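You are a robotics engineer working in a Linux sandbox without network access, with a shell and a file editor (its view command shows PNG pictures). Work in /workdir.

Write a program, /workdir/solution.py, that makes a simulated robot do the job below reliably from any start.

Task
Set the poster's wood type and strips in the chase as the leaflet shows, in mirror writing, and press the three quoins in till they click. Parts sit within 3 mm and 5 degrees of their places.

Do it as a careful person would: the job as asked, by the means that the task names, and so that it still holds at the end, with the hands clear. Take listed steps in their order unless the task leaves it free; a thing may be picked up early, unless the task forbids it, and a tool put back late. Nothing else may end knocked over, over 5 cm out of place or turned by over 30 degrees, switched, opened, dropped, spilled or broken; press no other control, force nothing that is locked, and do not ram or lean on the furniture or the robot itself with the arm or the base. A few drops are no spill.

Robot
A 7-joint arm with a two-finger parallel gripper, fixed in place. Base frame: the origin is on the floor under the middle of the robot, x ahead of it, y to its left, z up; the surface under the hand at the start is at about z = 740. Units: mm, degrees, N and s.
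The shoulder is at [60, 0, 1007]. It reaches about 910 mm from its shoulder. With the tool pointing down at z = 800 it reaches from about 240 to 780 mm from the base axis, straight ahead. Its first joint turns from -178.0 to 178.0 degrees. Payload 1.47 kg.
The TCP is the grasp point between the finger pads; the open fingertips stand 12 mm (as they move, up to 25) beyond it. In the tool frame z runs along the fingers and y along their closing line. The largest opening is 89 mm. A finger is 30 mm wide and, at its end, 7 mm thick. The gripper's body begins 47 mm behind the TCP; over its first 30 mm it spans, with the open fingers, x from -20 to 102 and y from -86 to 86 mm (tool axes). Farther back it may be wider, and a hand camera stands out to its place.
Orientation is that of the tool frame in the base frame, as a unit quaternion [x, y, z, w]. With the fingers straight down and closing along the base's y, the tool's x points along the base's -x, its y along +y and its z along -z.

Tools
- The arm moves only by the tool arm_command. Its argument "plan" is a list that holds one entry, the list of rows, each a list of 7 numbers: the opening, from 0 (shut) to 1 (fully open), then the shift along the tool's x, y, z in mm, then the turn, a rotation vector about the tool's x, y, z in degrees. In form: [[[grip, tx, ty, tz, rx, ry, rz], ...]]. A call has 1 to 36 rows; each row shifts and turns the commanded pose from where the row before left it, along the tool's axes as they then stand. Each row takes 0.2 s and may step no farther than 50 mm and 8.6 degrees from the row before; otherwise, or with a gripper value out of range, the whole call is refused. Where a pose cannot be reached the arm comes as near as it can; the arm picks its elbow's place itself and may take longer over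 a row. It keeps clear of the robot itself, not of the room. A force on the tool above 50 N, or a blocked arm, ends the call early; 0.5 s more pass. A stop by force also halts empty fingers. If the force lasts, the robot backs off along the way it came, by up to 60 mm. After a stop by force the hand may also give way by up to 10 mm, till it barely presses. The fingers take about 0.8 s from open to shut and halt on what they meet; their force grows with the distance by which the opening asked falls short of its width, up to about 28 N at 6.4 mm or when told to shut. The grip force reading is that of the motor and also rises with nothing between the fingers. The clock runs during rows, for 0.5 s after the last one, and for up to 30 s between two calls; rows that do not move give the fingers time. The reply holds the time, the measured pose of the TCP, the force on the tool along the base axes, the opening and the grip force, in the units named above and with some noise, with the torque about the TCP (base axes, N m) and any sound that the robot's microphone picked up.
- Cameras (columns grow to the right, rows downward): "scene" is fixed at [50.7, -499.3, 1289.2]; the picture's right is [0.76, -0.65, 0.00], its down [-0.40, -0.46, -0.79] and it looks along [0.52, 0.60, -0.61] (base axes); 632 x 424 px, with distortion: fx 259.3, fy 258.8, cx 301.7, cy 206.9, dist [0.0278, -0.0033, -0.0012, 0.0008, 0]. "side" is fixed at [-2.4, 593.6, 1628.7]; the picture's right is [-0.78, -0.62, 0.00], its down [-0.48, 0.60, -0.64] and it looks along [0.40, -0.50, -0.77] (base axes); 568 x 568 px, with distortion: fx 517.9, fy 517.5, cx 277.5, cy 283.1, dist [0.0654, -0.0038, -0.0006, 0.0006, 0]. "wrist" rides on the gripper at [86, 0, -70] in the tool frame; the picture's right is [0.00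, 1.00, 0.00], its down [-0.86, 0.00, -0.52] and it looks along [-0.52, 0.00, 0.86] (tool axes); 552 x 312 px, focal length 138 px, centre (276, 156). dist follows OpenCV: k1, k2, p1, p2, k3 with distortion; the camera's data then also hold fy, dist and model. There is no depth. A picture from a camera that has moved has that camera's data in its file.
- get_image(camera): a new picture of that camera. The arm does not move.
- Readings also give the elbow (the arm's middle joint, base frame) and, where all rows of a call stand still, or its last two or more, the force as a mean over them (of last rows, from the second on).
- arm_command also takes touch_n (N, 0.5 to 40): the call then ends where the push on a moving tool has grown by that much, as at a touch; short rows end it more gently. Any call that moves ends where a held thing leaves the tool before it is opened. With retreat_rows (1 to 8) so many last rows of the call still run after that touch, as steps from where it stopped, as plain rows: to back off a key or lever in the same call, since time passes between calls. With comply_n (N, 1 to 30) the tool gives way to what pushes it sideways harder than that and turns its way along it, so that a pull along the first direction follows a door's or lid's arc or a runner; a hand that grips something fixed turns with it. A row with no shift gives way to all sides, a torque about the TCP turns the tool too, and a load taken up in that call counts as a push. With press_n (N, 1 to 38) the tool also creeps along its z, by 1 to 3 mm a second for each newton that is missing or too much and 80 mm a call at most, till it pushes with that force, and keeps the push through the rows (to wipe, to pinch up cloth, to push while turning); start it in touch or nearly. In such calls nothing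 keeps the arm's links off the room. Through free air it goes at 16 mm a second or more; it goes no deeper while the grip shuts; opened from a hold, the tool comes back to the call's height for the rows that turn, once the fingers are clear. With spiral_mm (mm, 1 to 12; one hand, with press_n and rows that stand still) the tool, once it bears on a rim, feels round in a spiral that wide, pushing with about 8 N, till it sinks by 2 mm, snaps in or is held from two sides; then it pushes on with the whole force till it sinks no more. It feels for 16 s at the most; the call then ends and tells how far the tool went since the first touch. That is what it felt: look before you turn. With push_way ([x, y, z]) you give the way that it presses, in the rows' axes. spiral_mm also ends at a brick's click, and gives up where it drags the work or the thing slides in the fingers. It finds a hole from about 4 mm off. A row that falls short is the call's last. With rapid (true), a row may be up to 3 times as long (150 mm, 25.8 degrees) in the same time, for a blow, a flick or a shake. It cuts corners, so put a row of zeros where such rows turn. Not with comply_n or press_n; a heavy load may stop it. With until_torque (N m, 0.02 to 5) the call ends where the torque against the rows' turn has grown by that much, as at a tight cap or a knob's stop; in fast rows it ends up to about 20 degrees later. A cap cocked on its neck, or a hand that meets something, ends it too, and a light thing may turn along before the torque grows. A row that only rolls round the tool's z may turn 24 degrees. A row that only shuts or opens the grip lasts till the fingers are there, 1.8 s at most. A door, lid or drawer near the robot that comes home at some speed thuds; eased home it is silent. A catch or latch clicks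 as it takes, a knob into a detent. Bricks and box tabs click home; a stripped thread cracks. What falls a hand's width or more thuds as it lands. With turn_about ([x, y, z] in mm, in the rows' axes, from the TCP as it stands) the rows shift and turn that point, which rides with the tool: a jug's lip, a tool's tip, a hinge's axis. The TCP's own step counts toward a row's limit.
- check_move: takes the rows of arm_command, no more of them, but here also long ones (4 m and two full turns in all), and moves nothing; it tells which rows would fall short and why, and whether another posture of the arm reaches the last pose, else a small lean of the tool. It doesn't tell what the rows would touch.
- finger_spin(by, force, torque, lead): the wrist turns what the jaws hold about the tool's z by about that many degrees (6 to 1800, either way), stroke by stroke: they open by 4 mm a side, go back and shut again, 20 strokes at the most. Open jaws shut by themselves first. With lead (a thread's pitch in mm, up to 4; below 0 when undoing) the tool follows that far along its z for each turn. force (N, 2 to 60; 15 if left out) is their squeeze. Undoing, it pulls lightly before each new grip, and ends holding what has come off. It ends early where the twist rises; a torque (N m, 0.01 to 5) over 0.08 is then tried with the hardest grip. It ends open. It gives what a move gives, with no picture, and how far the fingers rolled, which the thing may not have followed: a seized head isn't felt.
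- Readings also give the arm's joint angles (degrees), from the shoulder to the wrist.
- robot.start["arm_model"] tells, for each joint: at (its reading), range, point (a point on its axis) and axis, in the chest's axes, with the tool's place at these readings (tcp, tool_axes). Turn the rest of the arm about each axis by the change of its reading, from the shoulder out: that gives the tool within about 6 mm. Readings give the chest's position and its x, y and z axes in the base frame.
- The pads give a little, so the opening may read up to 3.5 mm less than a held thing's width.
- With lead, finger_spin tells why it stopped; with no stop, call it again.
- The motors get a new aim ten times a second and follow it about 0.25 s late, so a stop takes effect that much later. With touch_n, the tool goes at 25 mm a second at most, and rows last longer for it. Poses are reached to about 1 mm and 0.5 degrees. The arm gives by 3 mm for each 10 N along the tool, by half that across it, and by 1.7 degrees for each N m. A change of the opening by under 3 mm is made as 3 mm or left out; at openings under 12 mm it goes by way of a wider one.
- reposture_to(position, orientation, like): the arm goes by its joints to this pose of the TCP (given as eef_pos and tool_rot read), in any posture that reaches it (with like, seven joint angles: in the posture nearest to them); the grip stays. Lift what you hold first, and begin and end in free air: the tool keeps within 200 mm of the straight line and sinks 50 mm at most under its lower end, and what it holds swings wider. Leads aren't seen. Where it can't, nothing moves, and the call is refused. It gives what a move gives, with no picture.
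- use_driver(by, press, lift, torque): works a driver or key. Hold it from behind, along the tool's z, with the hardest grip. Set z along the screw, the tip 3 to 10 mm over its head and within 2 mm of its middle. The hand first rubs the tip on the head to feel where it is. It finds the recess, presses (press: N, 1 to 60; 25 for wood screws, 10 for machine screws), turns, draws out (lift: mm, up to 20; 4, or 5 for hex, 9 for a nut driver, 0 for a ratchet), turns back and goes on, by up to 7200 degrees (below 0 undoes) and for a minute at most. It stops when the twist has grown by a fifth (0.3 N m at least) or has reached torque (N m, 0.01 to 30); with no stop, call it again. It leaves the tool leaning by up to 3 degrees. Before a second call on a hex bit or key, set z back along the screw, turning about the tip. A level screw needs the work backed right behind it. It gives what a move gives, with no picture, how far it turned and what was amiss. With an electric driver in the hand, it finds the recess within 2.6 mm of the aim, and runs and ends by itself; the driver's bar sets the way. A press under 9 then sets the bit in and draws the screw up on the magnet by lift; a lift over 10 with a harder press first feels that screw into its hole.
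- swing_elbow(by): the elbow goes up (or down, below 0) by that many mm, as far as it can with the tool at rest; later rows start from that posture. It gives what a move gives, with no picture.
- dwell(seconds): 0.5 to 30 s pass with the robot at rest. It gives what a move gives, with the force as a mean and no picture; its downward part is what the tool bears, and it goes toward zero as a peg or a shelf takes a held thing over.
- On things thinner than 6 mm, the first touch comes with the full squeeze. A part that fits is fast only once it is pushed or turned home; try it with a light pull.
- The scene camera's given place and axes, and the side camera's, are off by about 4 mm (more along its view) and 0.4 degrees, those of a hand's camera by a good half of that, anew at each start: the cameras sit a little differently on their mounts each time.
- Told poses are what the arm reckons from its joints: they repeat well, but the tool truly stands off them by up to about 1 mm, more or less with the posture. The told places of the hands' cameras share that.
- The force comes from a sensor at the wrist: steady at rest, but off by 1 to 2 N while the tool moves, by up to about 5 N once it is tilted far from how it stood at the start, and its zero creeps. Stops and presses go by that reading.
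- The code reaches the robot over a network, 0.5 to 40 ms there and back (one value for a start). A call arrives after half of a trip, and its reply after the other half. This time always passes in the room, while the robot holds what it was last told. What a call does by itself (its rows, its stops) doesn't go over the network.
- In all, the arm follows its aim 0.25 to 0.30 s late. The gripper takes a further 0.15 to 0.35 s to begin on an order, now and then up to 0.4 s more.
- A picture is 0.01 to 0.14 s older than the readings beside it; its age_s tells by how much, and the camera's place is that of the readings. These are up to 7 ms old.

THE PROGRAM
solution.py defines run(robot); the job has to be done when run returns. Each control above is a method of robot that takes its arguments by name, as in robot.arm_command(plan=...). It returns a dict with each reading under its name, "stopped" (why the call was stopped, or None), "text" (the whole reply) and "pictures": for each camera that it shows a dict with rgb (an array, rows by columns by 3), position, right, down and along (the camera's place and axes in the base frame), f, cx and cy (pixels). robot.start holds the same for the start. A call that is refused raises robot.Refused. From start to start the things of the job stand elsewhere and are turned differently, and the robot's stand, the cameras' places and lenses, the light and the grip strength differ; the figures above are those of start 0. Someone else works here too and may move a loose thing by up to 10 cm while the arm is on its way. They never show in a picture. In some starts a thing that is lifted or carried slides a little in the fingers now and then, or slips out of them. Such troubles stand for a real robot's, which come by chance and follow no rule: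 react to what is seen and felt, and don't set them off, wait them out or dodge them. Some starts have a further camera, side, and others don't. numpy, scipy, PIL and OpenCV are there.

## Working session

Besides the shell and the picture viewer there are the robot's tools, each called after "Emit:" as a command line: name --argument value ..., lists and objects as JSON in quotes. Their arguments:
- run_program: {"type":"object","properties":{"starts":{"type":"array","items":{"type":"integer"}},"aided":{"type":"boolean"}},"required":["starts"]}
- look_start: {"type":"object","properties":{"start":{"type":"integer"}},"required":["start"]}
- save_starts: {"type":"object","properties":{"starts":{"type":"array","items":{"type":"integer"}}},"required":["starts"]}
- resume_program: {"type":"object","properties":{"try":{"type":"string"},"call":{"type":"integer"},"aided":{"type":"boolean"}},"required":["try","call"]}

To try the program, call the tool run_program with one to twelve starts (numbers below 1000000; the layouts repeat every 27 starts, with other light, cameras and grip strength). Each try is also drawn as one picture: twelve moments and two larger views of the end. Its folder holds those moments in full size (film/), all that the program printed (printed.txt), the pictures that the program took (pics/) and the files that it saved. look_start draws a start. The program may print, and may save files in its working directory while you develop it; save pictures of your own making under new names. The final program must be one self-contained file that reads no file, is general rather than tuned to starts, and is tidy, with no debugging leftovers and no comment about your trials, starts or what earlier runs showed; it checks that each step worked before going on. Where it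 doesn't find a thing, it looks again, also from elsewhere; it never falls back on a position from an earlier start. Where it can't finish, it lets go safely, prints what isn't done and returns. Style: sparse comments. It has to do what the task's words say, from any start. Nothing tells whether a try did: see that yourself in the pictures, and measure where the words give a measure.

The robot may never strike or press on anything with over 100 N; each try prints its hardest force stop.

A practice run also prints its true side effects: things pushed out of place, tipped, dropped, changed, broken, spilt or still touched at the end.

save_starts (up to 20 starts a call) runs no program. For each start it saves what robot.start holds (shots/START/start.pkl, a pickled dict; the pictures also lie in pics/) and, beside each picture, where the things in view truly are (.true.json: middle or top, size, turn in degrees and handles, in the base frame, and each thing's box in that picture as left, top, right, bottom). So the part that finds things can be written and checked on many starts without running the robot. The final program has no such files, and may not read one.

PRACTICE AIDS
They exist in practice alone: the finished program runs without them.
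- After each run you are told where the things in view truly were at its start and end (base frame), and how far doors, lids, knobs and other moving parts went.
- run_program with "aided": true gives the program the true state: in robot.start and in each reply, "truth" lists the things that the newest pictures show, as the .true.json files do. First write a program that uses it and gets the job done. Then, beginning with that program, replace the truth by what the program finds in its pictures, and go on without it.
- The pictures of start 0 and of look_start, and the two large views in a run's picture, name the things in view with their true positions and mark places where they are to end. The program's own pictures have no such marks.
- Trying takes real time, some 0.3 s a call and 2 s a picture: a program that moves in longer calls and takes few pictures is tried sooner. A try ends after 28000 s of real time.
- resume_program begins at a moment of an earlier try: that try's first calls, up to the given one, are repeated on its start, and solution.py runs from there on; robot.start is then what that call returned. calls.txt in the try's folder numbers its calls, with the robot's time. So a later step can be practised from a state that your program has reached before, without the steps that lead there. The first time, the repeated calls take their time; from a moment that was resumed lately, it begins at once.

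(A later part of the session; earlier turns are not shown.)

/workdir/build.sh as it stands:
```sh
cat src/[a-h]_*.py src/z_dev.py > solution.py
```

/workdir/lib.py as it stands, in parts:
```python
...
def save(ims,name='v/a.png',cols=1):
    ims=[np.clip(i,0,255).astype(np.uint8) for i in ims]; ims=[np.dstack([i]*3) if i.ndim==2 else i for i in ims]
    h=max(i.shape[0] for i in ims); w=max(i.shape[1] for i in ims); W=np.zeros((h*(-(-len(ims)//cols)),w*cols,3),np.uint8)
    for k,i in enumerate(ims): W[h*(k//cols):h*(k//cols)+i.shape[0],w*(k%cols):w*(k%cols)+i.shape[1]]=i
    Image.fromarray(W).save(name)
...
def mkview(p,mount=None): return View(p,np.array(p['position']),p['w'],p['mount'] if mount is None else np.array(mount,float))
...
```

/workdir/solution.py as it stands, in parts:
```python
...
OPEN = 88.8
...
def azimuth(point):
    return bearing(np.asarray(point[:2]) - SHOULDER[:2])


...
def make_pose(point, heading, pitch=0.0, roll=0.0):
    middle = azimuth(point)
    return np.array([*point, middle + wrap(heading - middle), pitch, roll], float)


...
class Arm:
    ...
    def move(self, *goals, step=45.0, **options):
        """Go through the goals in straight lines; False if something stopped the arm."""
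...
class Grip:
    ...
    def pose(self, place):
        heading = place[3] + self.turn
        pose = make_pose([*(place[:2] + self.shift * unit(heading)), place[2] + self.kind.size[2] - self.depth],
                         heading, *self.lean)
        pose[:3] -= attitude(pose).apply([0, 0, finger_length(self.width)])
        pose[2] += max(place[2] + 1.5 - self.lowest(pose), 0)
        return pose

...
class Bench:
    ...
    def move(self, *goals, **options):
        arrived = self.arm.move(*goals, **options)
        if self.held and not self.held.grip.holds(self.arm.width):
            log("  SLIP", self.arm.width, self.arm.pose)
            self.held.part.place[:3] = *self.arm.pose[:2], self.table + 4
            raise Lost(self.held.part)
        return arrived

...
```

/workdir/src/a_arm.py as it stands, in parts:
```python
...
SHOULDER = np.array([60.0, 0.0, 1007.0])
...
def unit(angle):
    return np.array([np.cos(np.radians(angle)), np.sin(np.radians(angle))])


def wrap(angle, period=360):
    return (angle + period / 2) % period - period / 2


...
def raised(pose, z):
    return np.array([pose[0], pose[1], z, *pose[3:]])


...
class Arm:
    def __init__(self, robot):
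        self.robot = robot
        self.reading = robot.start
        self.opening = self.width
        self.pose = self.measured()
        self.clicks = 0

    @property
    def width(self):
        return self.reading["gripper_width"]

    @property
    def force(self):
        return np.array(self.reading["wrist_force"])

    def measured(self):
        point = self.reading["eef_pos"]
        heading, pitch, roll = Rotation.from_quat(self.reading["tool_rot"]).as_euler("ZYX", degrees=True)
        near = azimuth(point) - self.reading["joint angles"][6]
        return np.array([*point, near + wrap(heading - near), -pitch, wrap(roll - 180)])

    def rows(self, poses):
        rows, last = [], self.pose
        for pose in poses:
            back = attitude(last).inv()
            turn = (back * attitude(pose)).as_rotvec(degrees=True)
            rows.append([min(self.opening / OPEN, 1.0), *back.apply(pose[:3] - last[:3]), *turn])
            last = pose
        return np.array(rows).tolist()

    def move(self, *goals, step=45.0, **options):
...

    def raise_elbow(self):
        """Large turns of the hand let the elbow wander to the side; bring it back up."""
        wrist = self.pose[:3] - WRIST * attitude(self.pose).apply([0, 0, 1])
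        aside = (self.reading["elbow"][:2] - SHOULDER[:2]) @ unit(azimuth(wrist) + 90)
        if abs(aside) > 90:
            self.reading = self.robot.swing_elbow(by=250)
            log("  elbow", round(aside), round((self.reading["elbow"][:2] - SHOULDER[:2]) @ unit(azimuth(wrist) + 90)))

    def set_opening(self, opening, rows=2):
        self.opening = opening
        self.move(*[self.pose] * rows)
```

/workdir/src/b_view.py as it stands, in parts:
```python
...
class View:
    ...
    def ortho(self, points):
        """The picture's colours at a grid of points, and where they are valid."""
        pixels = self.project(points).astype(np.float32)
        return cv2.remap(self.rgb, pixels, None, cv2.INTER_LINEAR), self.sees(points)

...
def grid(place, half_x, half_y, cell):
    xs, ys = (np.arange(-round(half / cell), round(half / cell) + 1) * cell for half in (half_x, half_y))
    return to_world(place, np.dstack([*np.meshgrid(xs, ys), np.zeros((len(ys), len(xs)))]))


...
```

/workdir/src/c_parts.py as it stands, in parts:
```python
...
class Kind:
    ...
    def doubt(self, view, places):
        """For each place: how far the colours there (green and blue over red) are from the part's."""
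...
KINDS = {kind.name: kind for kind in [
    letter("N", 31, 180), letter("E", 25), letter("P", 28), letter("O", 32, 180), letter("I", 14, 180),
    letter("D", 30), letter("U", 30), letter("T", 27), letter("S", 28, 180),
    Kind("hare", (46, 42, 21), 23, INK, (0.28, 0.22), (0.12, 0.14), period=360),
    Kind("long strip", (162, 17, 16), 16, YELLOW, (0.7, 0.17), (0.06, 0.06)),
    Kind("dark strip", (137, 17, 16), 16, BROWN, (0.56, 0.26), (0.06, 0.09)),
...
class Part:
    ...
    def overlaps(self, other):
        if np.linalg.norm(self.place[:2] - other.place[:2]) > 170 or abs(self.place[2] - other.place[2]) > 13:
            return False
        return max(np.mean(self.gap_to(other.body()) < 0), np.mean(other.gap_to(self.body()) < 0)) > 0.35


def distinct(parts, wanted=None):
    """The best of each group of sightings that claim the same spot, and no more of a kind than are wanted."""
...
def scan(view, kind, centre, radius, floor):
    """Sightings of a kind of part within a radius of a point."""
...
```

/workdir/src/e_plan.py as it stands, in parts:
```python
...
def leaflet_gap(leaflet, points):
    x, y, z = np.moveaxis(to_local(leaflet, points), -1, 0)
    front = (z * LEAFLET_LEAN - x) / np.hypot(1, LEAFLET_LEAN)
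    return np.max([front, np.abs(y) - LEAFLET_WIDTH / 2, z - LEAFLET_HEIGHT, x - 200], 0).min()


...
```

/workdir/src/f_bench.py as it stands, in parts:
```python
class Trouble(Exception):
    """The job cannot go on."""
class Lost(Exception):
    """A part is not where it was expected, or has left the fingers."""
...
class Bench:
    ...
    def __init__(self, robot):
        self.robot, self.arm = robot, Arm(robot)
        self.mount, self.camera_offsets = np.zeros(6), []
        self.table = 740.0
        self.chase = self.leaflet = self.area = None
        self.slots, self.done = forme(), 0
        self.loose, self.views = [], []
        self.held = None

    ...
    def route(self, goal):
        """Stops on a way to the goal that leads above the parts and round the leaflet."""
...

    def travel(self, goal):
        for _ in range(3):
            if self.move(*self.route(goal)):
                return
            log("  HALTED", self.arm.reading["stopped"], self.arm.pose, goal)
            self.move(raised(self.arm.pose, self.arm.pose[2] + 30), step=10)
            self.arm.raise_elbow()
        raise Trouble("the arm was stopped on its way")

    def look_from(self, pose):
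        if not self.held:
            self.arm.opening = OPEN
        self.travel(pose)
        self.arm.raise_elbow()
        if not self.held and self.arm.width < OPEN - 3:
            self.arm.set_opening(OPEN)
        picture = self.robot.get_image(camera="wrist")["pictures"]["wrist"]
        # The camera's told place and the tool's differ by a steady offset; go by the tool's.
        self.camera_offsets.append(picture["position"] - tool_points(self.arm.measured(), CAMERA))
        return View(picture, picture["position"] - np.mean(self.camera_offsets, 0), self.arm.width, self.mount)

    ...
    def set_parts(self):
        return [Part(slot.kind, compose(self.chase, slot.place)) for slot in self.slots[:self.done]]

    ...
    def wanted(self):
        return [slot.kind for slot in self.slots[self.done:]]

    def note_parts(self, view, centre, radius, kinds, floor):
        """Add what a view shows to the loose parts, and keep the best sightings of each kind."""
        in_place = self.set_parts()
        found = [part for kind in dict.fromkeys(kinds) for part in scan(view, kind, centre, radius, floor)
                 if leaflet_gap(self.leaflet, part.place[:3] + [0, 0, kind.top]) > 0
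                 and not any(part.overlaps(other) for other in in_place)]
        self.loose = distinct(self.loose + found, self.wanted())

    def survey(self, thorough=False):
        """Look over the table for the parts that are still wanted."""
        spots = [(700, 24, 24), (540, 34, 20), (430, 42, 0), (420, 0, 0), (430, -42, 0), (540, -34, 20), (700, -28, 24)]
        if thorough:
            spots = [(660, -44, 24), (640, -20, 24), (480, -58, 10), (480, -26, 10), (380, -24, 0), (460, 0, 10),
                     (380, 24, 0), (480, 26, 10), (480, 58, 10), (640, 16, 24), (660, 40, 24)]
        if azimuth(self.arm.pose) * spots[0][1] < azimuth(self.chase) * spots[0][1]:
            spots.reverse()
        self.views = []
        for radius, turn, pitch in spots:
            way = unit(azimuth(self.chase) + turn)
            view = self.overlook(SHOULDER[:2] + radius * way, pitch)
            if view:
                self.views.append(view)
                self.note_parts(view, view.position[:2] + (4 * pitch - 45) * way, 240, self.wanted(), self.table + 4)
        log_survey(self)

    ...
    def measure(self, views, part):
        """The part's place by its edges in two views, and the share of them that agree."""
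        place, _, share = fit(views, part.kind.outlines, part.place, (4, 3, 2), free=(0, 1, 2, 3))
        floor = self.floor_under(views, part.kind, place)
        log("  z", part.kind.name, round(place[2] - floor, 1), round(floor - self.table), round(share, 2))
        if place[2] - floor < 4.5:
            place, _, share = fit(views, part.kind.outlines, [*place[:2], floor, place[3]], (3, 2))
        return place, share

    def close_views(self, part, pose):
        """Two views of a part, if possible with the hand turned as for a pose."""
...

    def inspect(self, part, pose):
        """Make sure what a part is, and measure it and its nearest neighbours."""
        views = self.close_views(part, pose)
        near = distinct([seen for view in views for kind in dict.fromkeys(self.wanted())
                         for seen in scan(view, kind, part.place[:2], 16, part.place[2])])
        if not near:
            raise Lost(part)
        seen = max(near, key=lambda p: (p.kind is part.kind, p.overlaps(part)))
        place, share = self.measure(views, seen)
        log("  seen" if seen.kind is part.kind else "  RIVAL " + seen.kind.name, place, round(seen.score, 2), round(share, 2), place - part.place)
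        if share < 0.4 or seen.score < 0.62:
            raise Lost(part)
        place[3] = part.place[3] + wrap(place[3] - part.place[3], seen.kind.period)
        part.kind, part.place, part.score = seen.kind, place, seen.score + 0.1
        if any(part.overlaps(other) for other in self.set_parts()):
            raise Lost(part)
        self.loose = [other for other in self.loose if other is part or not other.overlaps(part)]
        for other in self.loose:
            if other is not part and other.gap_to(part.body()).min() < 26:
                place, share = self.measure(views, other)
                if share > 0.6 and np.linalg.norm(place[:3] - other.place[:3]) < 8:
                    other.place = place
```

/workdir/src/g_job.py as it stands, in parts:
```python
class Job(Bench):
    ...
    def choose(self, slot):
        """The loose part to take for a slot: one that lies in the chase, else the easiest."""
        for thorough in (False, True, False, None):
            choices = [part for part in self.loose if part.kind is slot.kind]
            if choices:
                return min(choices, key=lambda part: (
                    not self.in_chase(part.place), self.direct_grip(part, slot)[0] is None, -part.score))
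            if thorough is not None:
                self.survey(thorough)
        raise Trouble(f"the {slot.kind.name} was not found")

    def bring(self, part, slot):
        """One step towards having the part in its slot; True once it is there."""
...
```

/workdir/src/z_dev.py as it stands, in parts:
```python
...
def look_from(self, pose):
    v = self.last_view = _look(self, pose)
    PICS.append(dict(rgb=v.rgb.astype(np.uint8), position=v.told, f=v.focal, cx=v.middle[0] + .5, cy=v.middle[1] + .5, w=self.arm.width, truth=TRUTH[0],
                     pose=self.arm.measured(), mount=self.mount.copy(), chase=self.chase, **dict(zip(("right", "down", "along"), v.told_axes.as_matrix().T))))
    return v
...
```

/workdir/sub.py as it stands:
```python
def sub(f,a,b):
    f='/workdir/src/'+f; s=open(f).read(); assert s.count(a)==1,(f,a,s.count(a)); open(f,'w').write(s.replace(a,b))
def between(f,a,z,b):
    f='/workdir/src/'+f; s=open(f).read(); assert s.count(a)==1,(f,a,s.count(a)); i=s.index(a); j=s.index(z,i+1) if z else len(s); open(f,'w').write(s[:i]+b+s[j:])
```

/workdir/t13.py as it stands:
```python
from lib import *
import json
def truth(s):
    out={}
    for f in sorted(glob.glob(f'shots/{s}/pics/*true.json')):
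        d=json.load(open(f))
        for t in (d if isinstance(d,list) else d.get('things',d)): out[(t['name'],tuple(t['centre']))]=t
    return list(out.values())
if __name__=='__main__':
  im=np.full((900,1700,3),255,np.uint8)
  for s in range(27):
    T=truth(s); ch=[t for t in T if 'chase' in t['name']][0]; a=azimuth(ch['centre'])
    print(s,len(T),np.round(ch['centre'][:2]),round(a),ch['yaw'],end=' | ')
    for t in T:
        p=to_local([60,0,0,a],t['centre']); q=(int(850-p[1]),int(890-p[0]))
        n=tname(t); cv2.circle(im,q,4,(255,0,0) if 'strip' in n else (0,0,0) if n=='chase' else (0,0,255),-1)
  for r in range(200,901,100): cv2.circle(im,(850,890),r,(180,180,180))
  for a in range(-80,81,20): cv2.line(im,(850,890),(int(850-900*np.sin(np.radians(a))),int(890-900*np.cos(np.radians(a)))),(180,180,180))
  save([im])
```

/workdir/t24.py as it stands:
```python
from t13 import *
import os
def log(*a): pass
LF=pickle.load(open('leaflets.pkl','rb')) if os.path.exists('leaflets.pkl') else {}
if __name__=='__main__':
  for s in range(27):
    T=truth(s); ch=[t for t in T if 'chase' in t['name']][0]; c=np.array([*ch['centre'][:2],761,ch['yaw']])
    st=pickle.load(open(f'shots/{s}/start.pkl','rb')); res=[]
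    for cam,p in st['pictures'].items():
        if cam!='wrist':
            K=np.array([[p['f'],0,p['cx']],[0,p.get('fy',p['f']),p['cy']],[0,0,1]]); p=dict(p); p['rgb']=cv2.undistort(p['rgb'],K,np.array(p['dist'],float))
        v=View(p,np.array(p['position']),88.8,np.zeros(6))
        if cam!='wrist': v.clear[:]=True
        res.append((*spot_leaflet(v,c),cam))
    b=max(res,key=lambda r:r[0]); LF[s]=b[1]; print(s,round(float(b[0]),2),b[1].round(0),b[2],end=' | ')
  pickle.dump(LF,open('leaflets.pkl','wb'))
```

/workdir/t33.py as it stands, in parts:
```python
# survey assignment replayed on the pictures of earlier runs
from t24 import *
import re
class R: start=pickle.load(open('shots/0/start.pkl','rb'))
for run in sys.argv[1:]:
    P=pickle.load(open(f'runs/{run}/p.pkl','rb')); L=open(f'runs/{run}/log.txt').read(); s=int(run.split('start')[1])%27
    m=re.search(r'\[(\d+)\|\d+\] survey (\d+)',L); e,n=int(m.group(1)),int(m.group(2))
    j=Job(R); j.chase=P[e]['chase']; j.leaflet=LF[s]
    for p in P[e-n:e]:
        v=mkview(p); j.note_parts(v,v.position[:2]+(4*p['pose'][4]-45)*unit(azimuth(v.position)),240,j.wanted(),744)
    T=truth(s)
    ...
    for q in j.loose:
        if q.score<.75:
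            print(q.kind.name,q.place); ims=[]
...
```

```bash
cd /workdir && cat > t34.py <<'EOF'
from t24 import *
P=pickle.load(open('runs/017_start36/p.pkl','rb')); ims=[]
for name,pl in (('I',(299,250,744,-3)),('N',(357,407,744,-100))):
  pl=np.array(pl,float); k=KINDS[name]
  for i in list(range(7,25)):
    v=mkview(P[i]); im,ok=v.ortho(grid(pl+[0,0,23,0],50,45,.6))
    if ok.mean()>.3:
        print(name,i,round(np.linalg.norm(v.position[:2]-pl[:2])),ok.mean().round(2),k.doubt(v,pl[None]).round(2),[round(s.score,2) for s in scan(v,k,pl[:2],16,744)])
        ims.append(im*(0.5+0.7*ok[...,None]))
save(ims,cols=6)
EOF
python t34.py | sed 's/np.float64//g'
```

```text
I 10 292 0.91 [2.75] []
I 11 86 1.0 [0.11] [(0.73)]
I 12 207 0.58 [0.85] [(0.66)]
I 16 171 0.49 [1.13] []
I 18 127 1.0 [0.3] []
I 19 318 0.36 [2.91] []
I 20 404 0.94 [2.13] []
N 9 681 0.55 [1.16] []
N 10 405 1.0 [0.] [(0.62)]
N 11 103 0.52 [1.] []
N 12 159 0.62 [1.] []
N 16 64 1.0 [0.] [(0.9)]
N 17 215 1.0 [0.] [(0.86)]
N 18 239 0.52 [1.] []
N 19 418 1.0 [0.] [(0.6)]
N 20 547 1.0 [0.03] []
```

View /workdir/v/a.png

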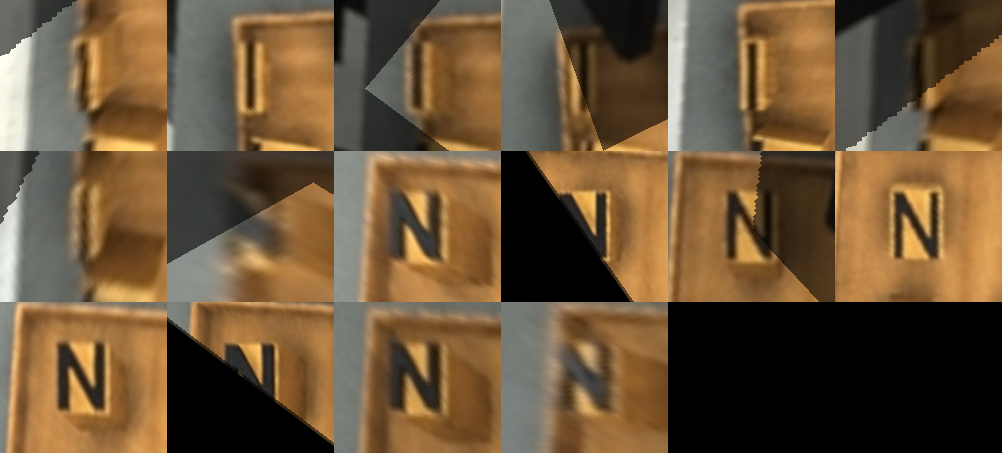

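```bash
cd /workdir; for r in 29 35 31; do grep -h "elbow " runs/017_start$r/log.txt | sed 's/  */ /g;s/elbow //' | tr '\n' ' '; echo; done
cat src/[a-h]_*.py > solution.py; cat >> solution.py <<'EOF'

def log(*a): pass
log_reading = log
def run(robot):
    np.set_printoptions(precision=1, suppress=True)
    arm = Arm(robot); arm.opening = OPEN
    print(arm.pose, arm.reading["joint angles"])
    arm.move(make_pose([560, -200, 960], arm.pose[3]))
    r = arm.reading; print(r["time_s"], r["joint angles"])
    az = azimuth(arm.pose)
    try:
        r = robot.reposture_to(position=list(r["eef_pos"]), orientation=list(r["tool_rot"]), like=[az, 15, 0, 100, 0, 70, az - arm.pose[3]])
        print(r["text"])
    except robot.Refused as e:
        print("refused", e)
EOF
```

```text
[14|35] 94 53 [65|305] 168 63 [69|328] 172 47 [77|373] 90 38 [85|420] 239 75 
[11|30] -115 -64 
```

Emit:
resume_program --try "017_start29" --call 425

```text
start 29: the program ran to its end; ended at 660 s after 2 calls; force stops 0; side effects: none; picture: runs/018_start29/film.png
truly, at the start (base frame, mm): poster chase middle [567.0, 123.0, 750.0], turned 70.0 degrees; poster letter o block middle [761.0, 380.0, 752.0], turned -167.0 degrees; poster letter p block middle [468.0, 415.0, 756.0], turned -86.0 degrees; poster letter e block middle [468.0, 340.0, 756.0], turned 89.0 degrees; poster letter n block middle [394.0, 490.0, 756.0], turned -94.0 degrees; hare cut block middle [534.0, 497.0, 756.0], turned -36.0 degrees; poster letter s block middle [468.0, 490.0, 756.0], turned -88.0 degrees; poster letter t block middle [393.0, 389.0, 756.0], turned 26.0 degrees; poster letter u block middle [542.0, 415.0, 756.0], turned -93.0 degrees; poster letter d block middle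 [555.0, 328.0, 756.0], turned -119.0 degrees; poster letter i block middle [394.0, 340.0, 756.0], turned -91.0 degrees; poster letter o block middle [620.0, 440.0, 756.0], turned -91.0 degrees; long furniture strip middle [729.0, -256.0, 748.0], turned -68.0 degrees; long furniture strip middle [458.0, -185.0, 752.0], turned -88.0 degrees; dark furniture strip middle [584.0, -183.0, 752.0], turned -90.0 degrees; dark furniture strip middle [410.0, -186.0, 752.0], turned -90.0 degrees
truly, at the end (base frame, mm): poster chase middle [567.0, 123.0, 750.0], turned 70.0 degrees; poster letter o block middle [550.0, 49.0, 757.0], turned 70.0 degrees; poster letter p block middle [537.0, 160.0, 757.0], turned 70.0 degrees; poster letter e block middle [528.0, 135.0, 757.0], turned 70.0 degrees; poster letter n block middle [518.0, 108.0, 757.0], turned -110.0 degrees; hare cut block middle [505.0, 72.0, 757.0], turned 70.0 degrees; poster letter s block middle [595.0, 173.0, 757.0], turned -110.0 degrees; poster letter t block middle [585.0, 146.0, 757.0], turned 70.0 degrees; poster letter u block middle [576.0, 119.0, 757.0], turned 70.0 degrees; poster letter d block middle [565.0, 91.0, 757.0], turned 70.0 degrees; poster letter i block middle [558.0, 70.0, 757.0], turned -110.0 degrees; poster letter o block middle [548.0, 189.0, 757.0], turned -110.0 degrees; long furniture strip middle [729.0, -256.0, 748.0], turned -68.0 degrees; long furniture strip middle [498.0, 139.0, 753.0], turned 70.0 degrees; dark furniture strip middle [524.0, 32.0, 753.0], turned -20.0 degrees; dark furniture strip middle [410.0, -186.0, 752.0], turned -90.0 degrees
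[ 721.9 -244.   820.3  -66.6    0.2    0.1] [-175.3, -83.2, 92.4, 45.6, 83.5, 92.8, 25.7]
656.7 [-142.2, -71.8, 75.4, 96.1, 70.1, 101.6, 3.9]
time_s: 659.9
eef_pos: [558.9, -199.6, 960.2]
tool_rot: [0.836, -0.548, 0.0, -0.002]
wrist_force: [-0.5, 0.8, 0.3]
ft_torque: [-0.1, -0.1, 0.0]
gripper_width: 88.7
grasp_force: 0.0
joint angles: [-19.1, 13.2, -3.1, 101.7, 1.0, 65.1, 44.0]
elbow: [170.1, -40.9, 1280.0]
chest position: [0.0, 0.1, 1007.1]
chest axes: [[1.0, 0.0001, 0.0], [-0.0001, 1.0, 0.0], [0.0, 0.0, 1.0]]
```

```bash
cd /workdir && grep -n -iE -B7 -A7 "slip|left the|lost" runs/014_start6/log.txt | cut -c1-150 | sed 's/  */ /g' | head -30; sed -n '207,211p' runs/017_start33/calls.txt; cat runs/01[57]*/log.txt | grep "  hand" | sed -E 's/.*hand \[ *([-0-9.]+) +([-0-9.]+) *\] +([-0-9.]+) ([0-9.]+).*/\1 \2 \3 \4/' | awk '$4>0.5{n++; if($1>1.5||$1<-1.5||$2>1||$2<-1||$3>1.5||$3<-1.5) printf "(%s %s %s %s) ",$1,$2,$3,$4} END{print n}'
```

```text
207 338.6 s arm_command
208 340.0 s arm_command
209 341.1 s arm_command
210 342.7 s arm_command
211 343.5 s arm_command
(2.2 -0.5 0.70 0.62) (1.6 -0.2 -0.20 0.69) (-5.1 0.1 0.20 0.77) (-1.5 -1.5 -0.10 1.00) (1. 0.2 1.90 0.85) (-3.1 -0.2 0.00 1.00) (-0.6 -2.2 -0.20 1.00) (0.5 -0.7 2.30 0.73) (0.6 1.4 -1.90 0.58) (-1.7 0.3 -0.60 0.68) (-3.2 0.2 -0.00 1.00) (-1.7 0. 1.10 0.75) (-0.3 -2.6 0.00 0.70) (0.8 0.2 1.70 0.85) (1.9 0.3 -0.30 0.85) (-7.3 0.6 -0.40 0.85) (3.5 0.3 -0.60 0.78) (2.1 0.7 0.10 0.85) (4.4 -0.1 0.10 0.83) (1. -0.1 -2.80 0.57) (3.4 1.1 7.90 0.52) (-2. 0.8 -1.40 0.64) (-3.4 -0.1 0.00 1.00) (-0.5 -1.8 -0.50 0.92) (0.9 0.2 1.80 0.78) (-4.4 -0.1 0.00 1.00) (-1.8 -0.2 -0.10 0.81) 116
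```

```bash
cd /workdir && cat > /tmp/e.py <<'EOF'
from sub import *
between('a_arm.py','    def raise_elbow','    def set_opening','''    @property
    def twist(self):
        """How far the upper arm has wandered from its plain posture."""
        return abs(self.reading["joint angles"][2])

    def untwist(self):
        here, angle = self.reading, azimuth(self.pose)
        try:
            self.reading = self.robot.reposture_to(position=list(here["eef_pos"]), orientation=list(here["tool_rot"]),
                                                   like=[angle, 0, 0, 110, 0, 70, angle - self.pose[3]])
        except self.robot.Refused:
            self.reading = self.robot.swing_elbow(by=250)
        log("  POSTURE", here["joint angles"], self.reading["joint angles"], self.measured() - self.pose)
        self.pose = self.measured()

''')
between('f_bench.py','    def travel','        picture = self.robot','''    def straighten(self):
        """Bring the arm back into its plain posture, well away from everything."""
        angle = azimuth(self.arm.pose)
        self.move(*self.route(make_pose([*(SHOULDER[:2] + 450 * unit(angle)), self.table + 190], angle)))
        self.arm.untwist()

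    def travel(self, goal):
        for _ in range(3):
            if self.move(*self.route(goal)):
                return
            log("  HALTED", self.arm.reading["stopped"], self.arm.pose, goal)
            self.move(raised(self.arm.pose, self.arm.pose[2] + 30), step=10)
            self.straighten()
        raise Trouble("the arm was stopped on its way")

    def look_from(self, pose):
        if not self.held:
            self.arm.opening = OPEN
            if self.arm.twist > 55:
                self.straighten()
        self.travel(pose)
        if not self.held and self.arm.width < OPEN - 3:
            self.arm.set_opening(OPEN)
''')
between('f_bench.py','    def note_parts','    def survey','''    def note_parts(self, view, centre, radius, kinds, floor):
        """Add what a view shows to the loose parts, and keep the best sightings of each kind."""
        in_place = self.set_parts()
        found = [part for kind in dict.fromkeys(kinds) for part in scan(view, kind, centre, radius, floor)
                 if leaflet_gap(self.leaflet, part.place[:3] + [0, 0, kind.top]) > 14
                 and not any(part.overlaps(other) for other in in_place)
                 and not any(part.overlaps(other) for other in self.mirages if other.kind is kind)]
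        self.loose = distinct(self.loose + found, self.wanted())

''')
sub('f_bench.py','self.loose, self.views = [], []','self.loose, self.mirages, self.views = [], [], []')
between('f_bench.py','    def inspect','        self.loose = [other for other in self.loose if other is part or','''    def recognise(self, views, kind, near):
        """A part of this kind by a place, if both its looks and its edges agree."""
        sightings = [seen for view in views for seen in scan(view, kind, near[:2], 16, near[2])]
        if not sightings:
            return None
        seen = max(sightings, key=lambda p: p.score)
        place, share = self.measure(views, seen)
        log("  seen", kind.name, place, round(seen.score, 2), round(share, 2), place - near)
        return Part(kind, place, seen.score + 0.1) if share > 0.7 else None

    def inspect(self, part, pose):
        """Make sure what a part is, and measure it and its nearest neighbours."""
        views = self.close_views(part, pose)
        near = distinct(filter(None, (self.recognise(views, kind, part.place) for kind in dict.fromkeys(self.wanted()))))
        near = [seen for seen in near if not any(seen.overlaps(other) for other in self.set_parts())]
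        if not near:
            self.mirages.append(Part(part.kind, part.place))
            raise Lost(part)
        seen = max(near, key=lambda p: (p.kind is part.kind, p.overlaps(part)))
        log("  RIVAL", seen.kind.name) if seen.kind is not part.kind else None
        seen.place[3] = part.place[3] + wrap(seen.place[3] - part.place[3], seen.kind.period)
        part.kind, part.place, part.score = seen.kind, seen.place, seen.score
''')
sub('f_bench.py','''        log("  z", part.kind.name, round(place[2] - floor, 1), round(floor - self.table), round(share, 2))
''','''        log("  z", part.kind.name, round(place[2] - floor, 1), round(floor - self.table), round(share, 2)) if abs(place[2] - floor) > 2 else None
''')
sub('g_job.py','''            if thorough is not None:
                self.survey(thorough)
''','''            if thorough is not None:
                self.survey(thorough)
            if thorough:
                self.mirages.clear()
''')
sub('z_dev.py','pose=self.arm.measured(),','pose=self.arm.measured(), joints=self.arm.reading["joint angles"],')
EOF
python /tmp/e.py && sh build.sh && python -c "import solution" && python t33.py 017_start34 017_start36 017_start35| cut -c1-330
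```

```text
017_start34 20 long st:0.96 O:0.93 short q:0.93 rule:0.91 O:0.90 reglet:0.90 hare:0.90 D:0.90 short q:0.89 E:0.88 long st:0.88 U:0.88 S:0.88 dark st:0.87 dark st:0.87 T:0.87 P:0.85 N:0.84 long qu:0.80 I:0.87(407)
017_start36 19 reglet:0.96 dark st:0.96 dark st:0.95 short q:0.94 O:0.93 long st:0.93 long st:0.93 long qu:0.93 rule:0.92 U:0.91 S:0.90 short q:0.90 P:0.90 hare:0.90 D:0.89 T:0.88 O:0.86 E:0.85 I:0.75(179)
I [357.68 418.8  744.    81.  ]
017_start35 19 long st:0.97 long st:0.96 dark st:0.96 T:0.93 hare:0.93 dark st:0.93 E:0.92 S:0.92 D:0.92 U:0.92 short q:0.92 reglet:0.90 P:0.90 rule:0.89 long qu:0.89 O:0.85 O:0.83 I:0.88 short q:0.56
short quoin [392.6   57.19 744.    73.64]
```

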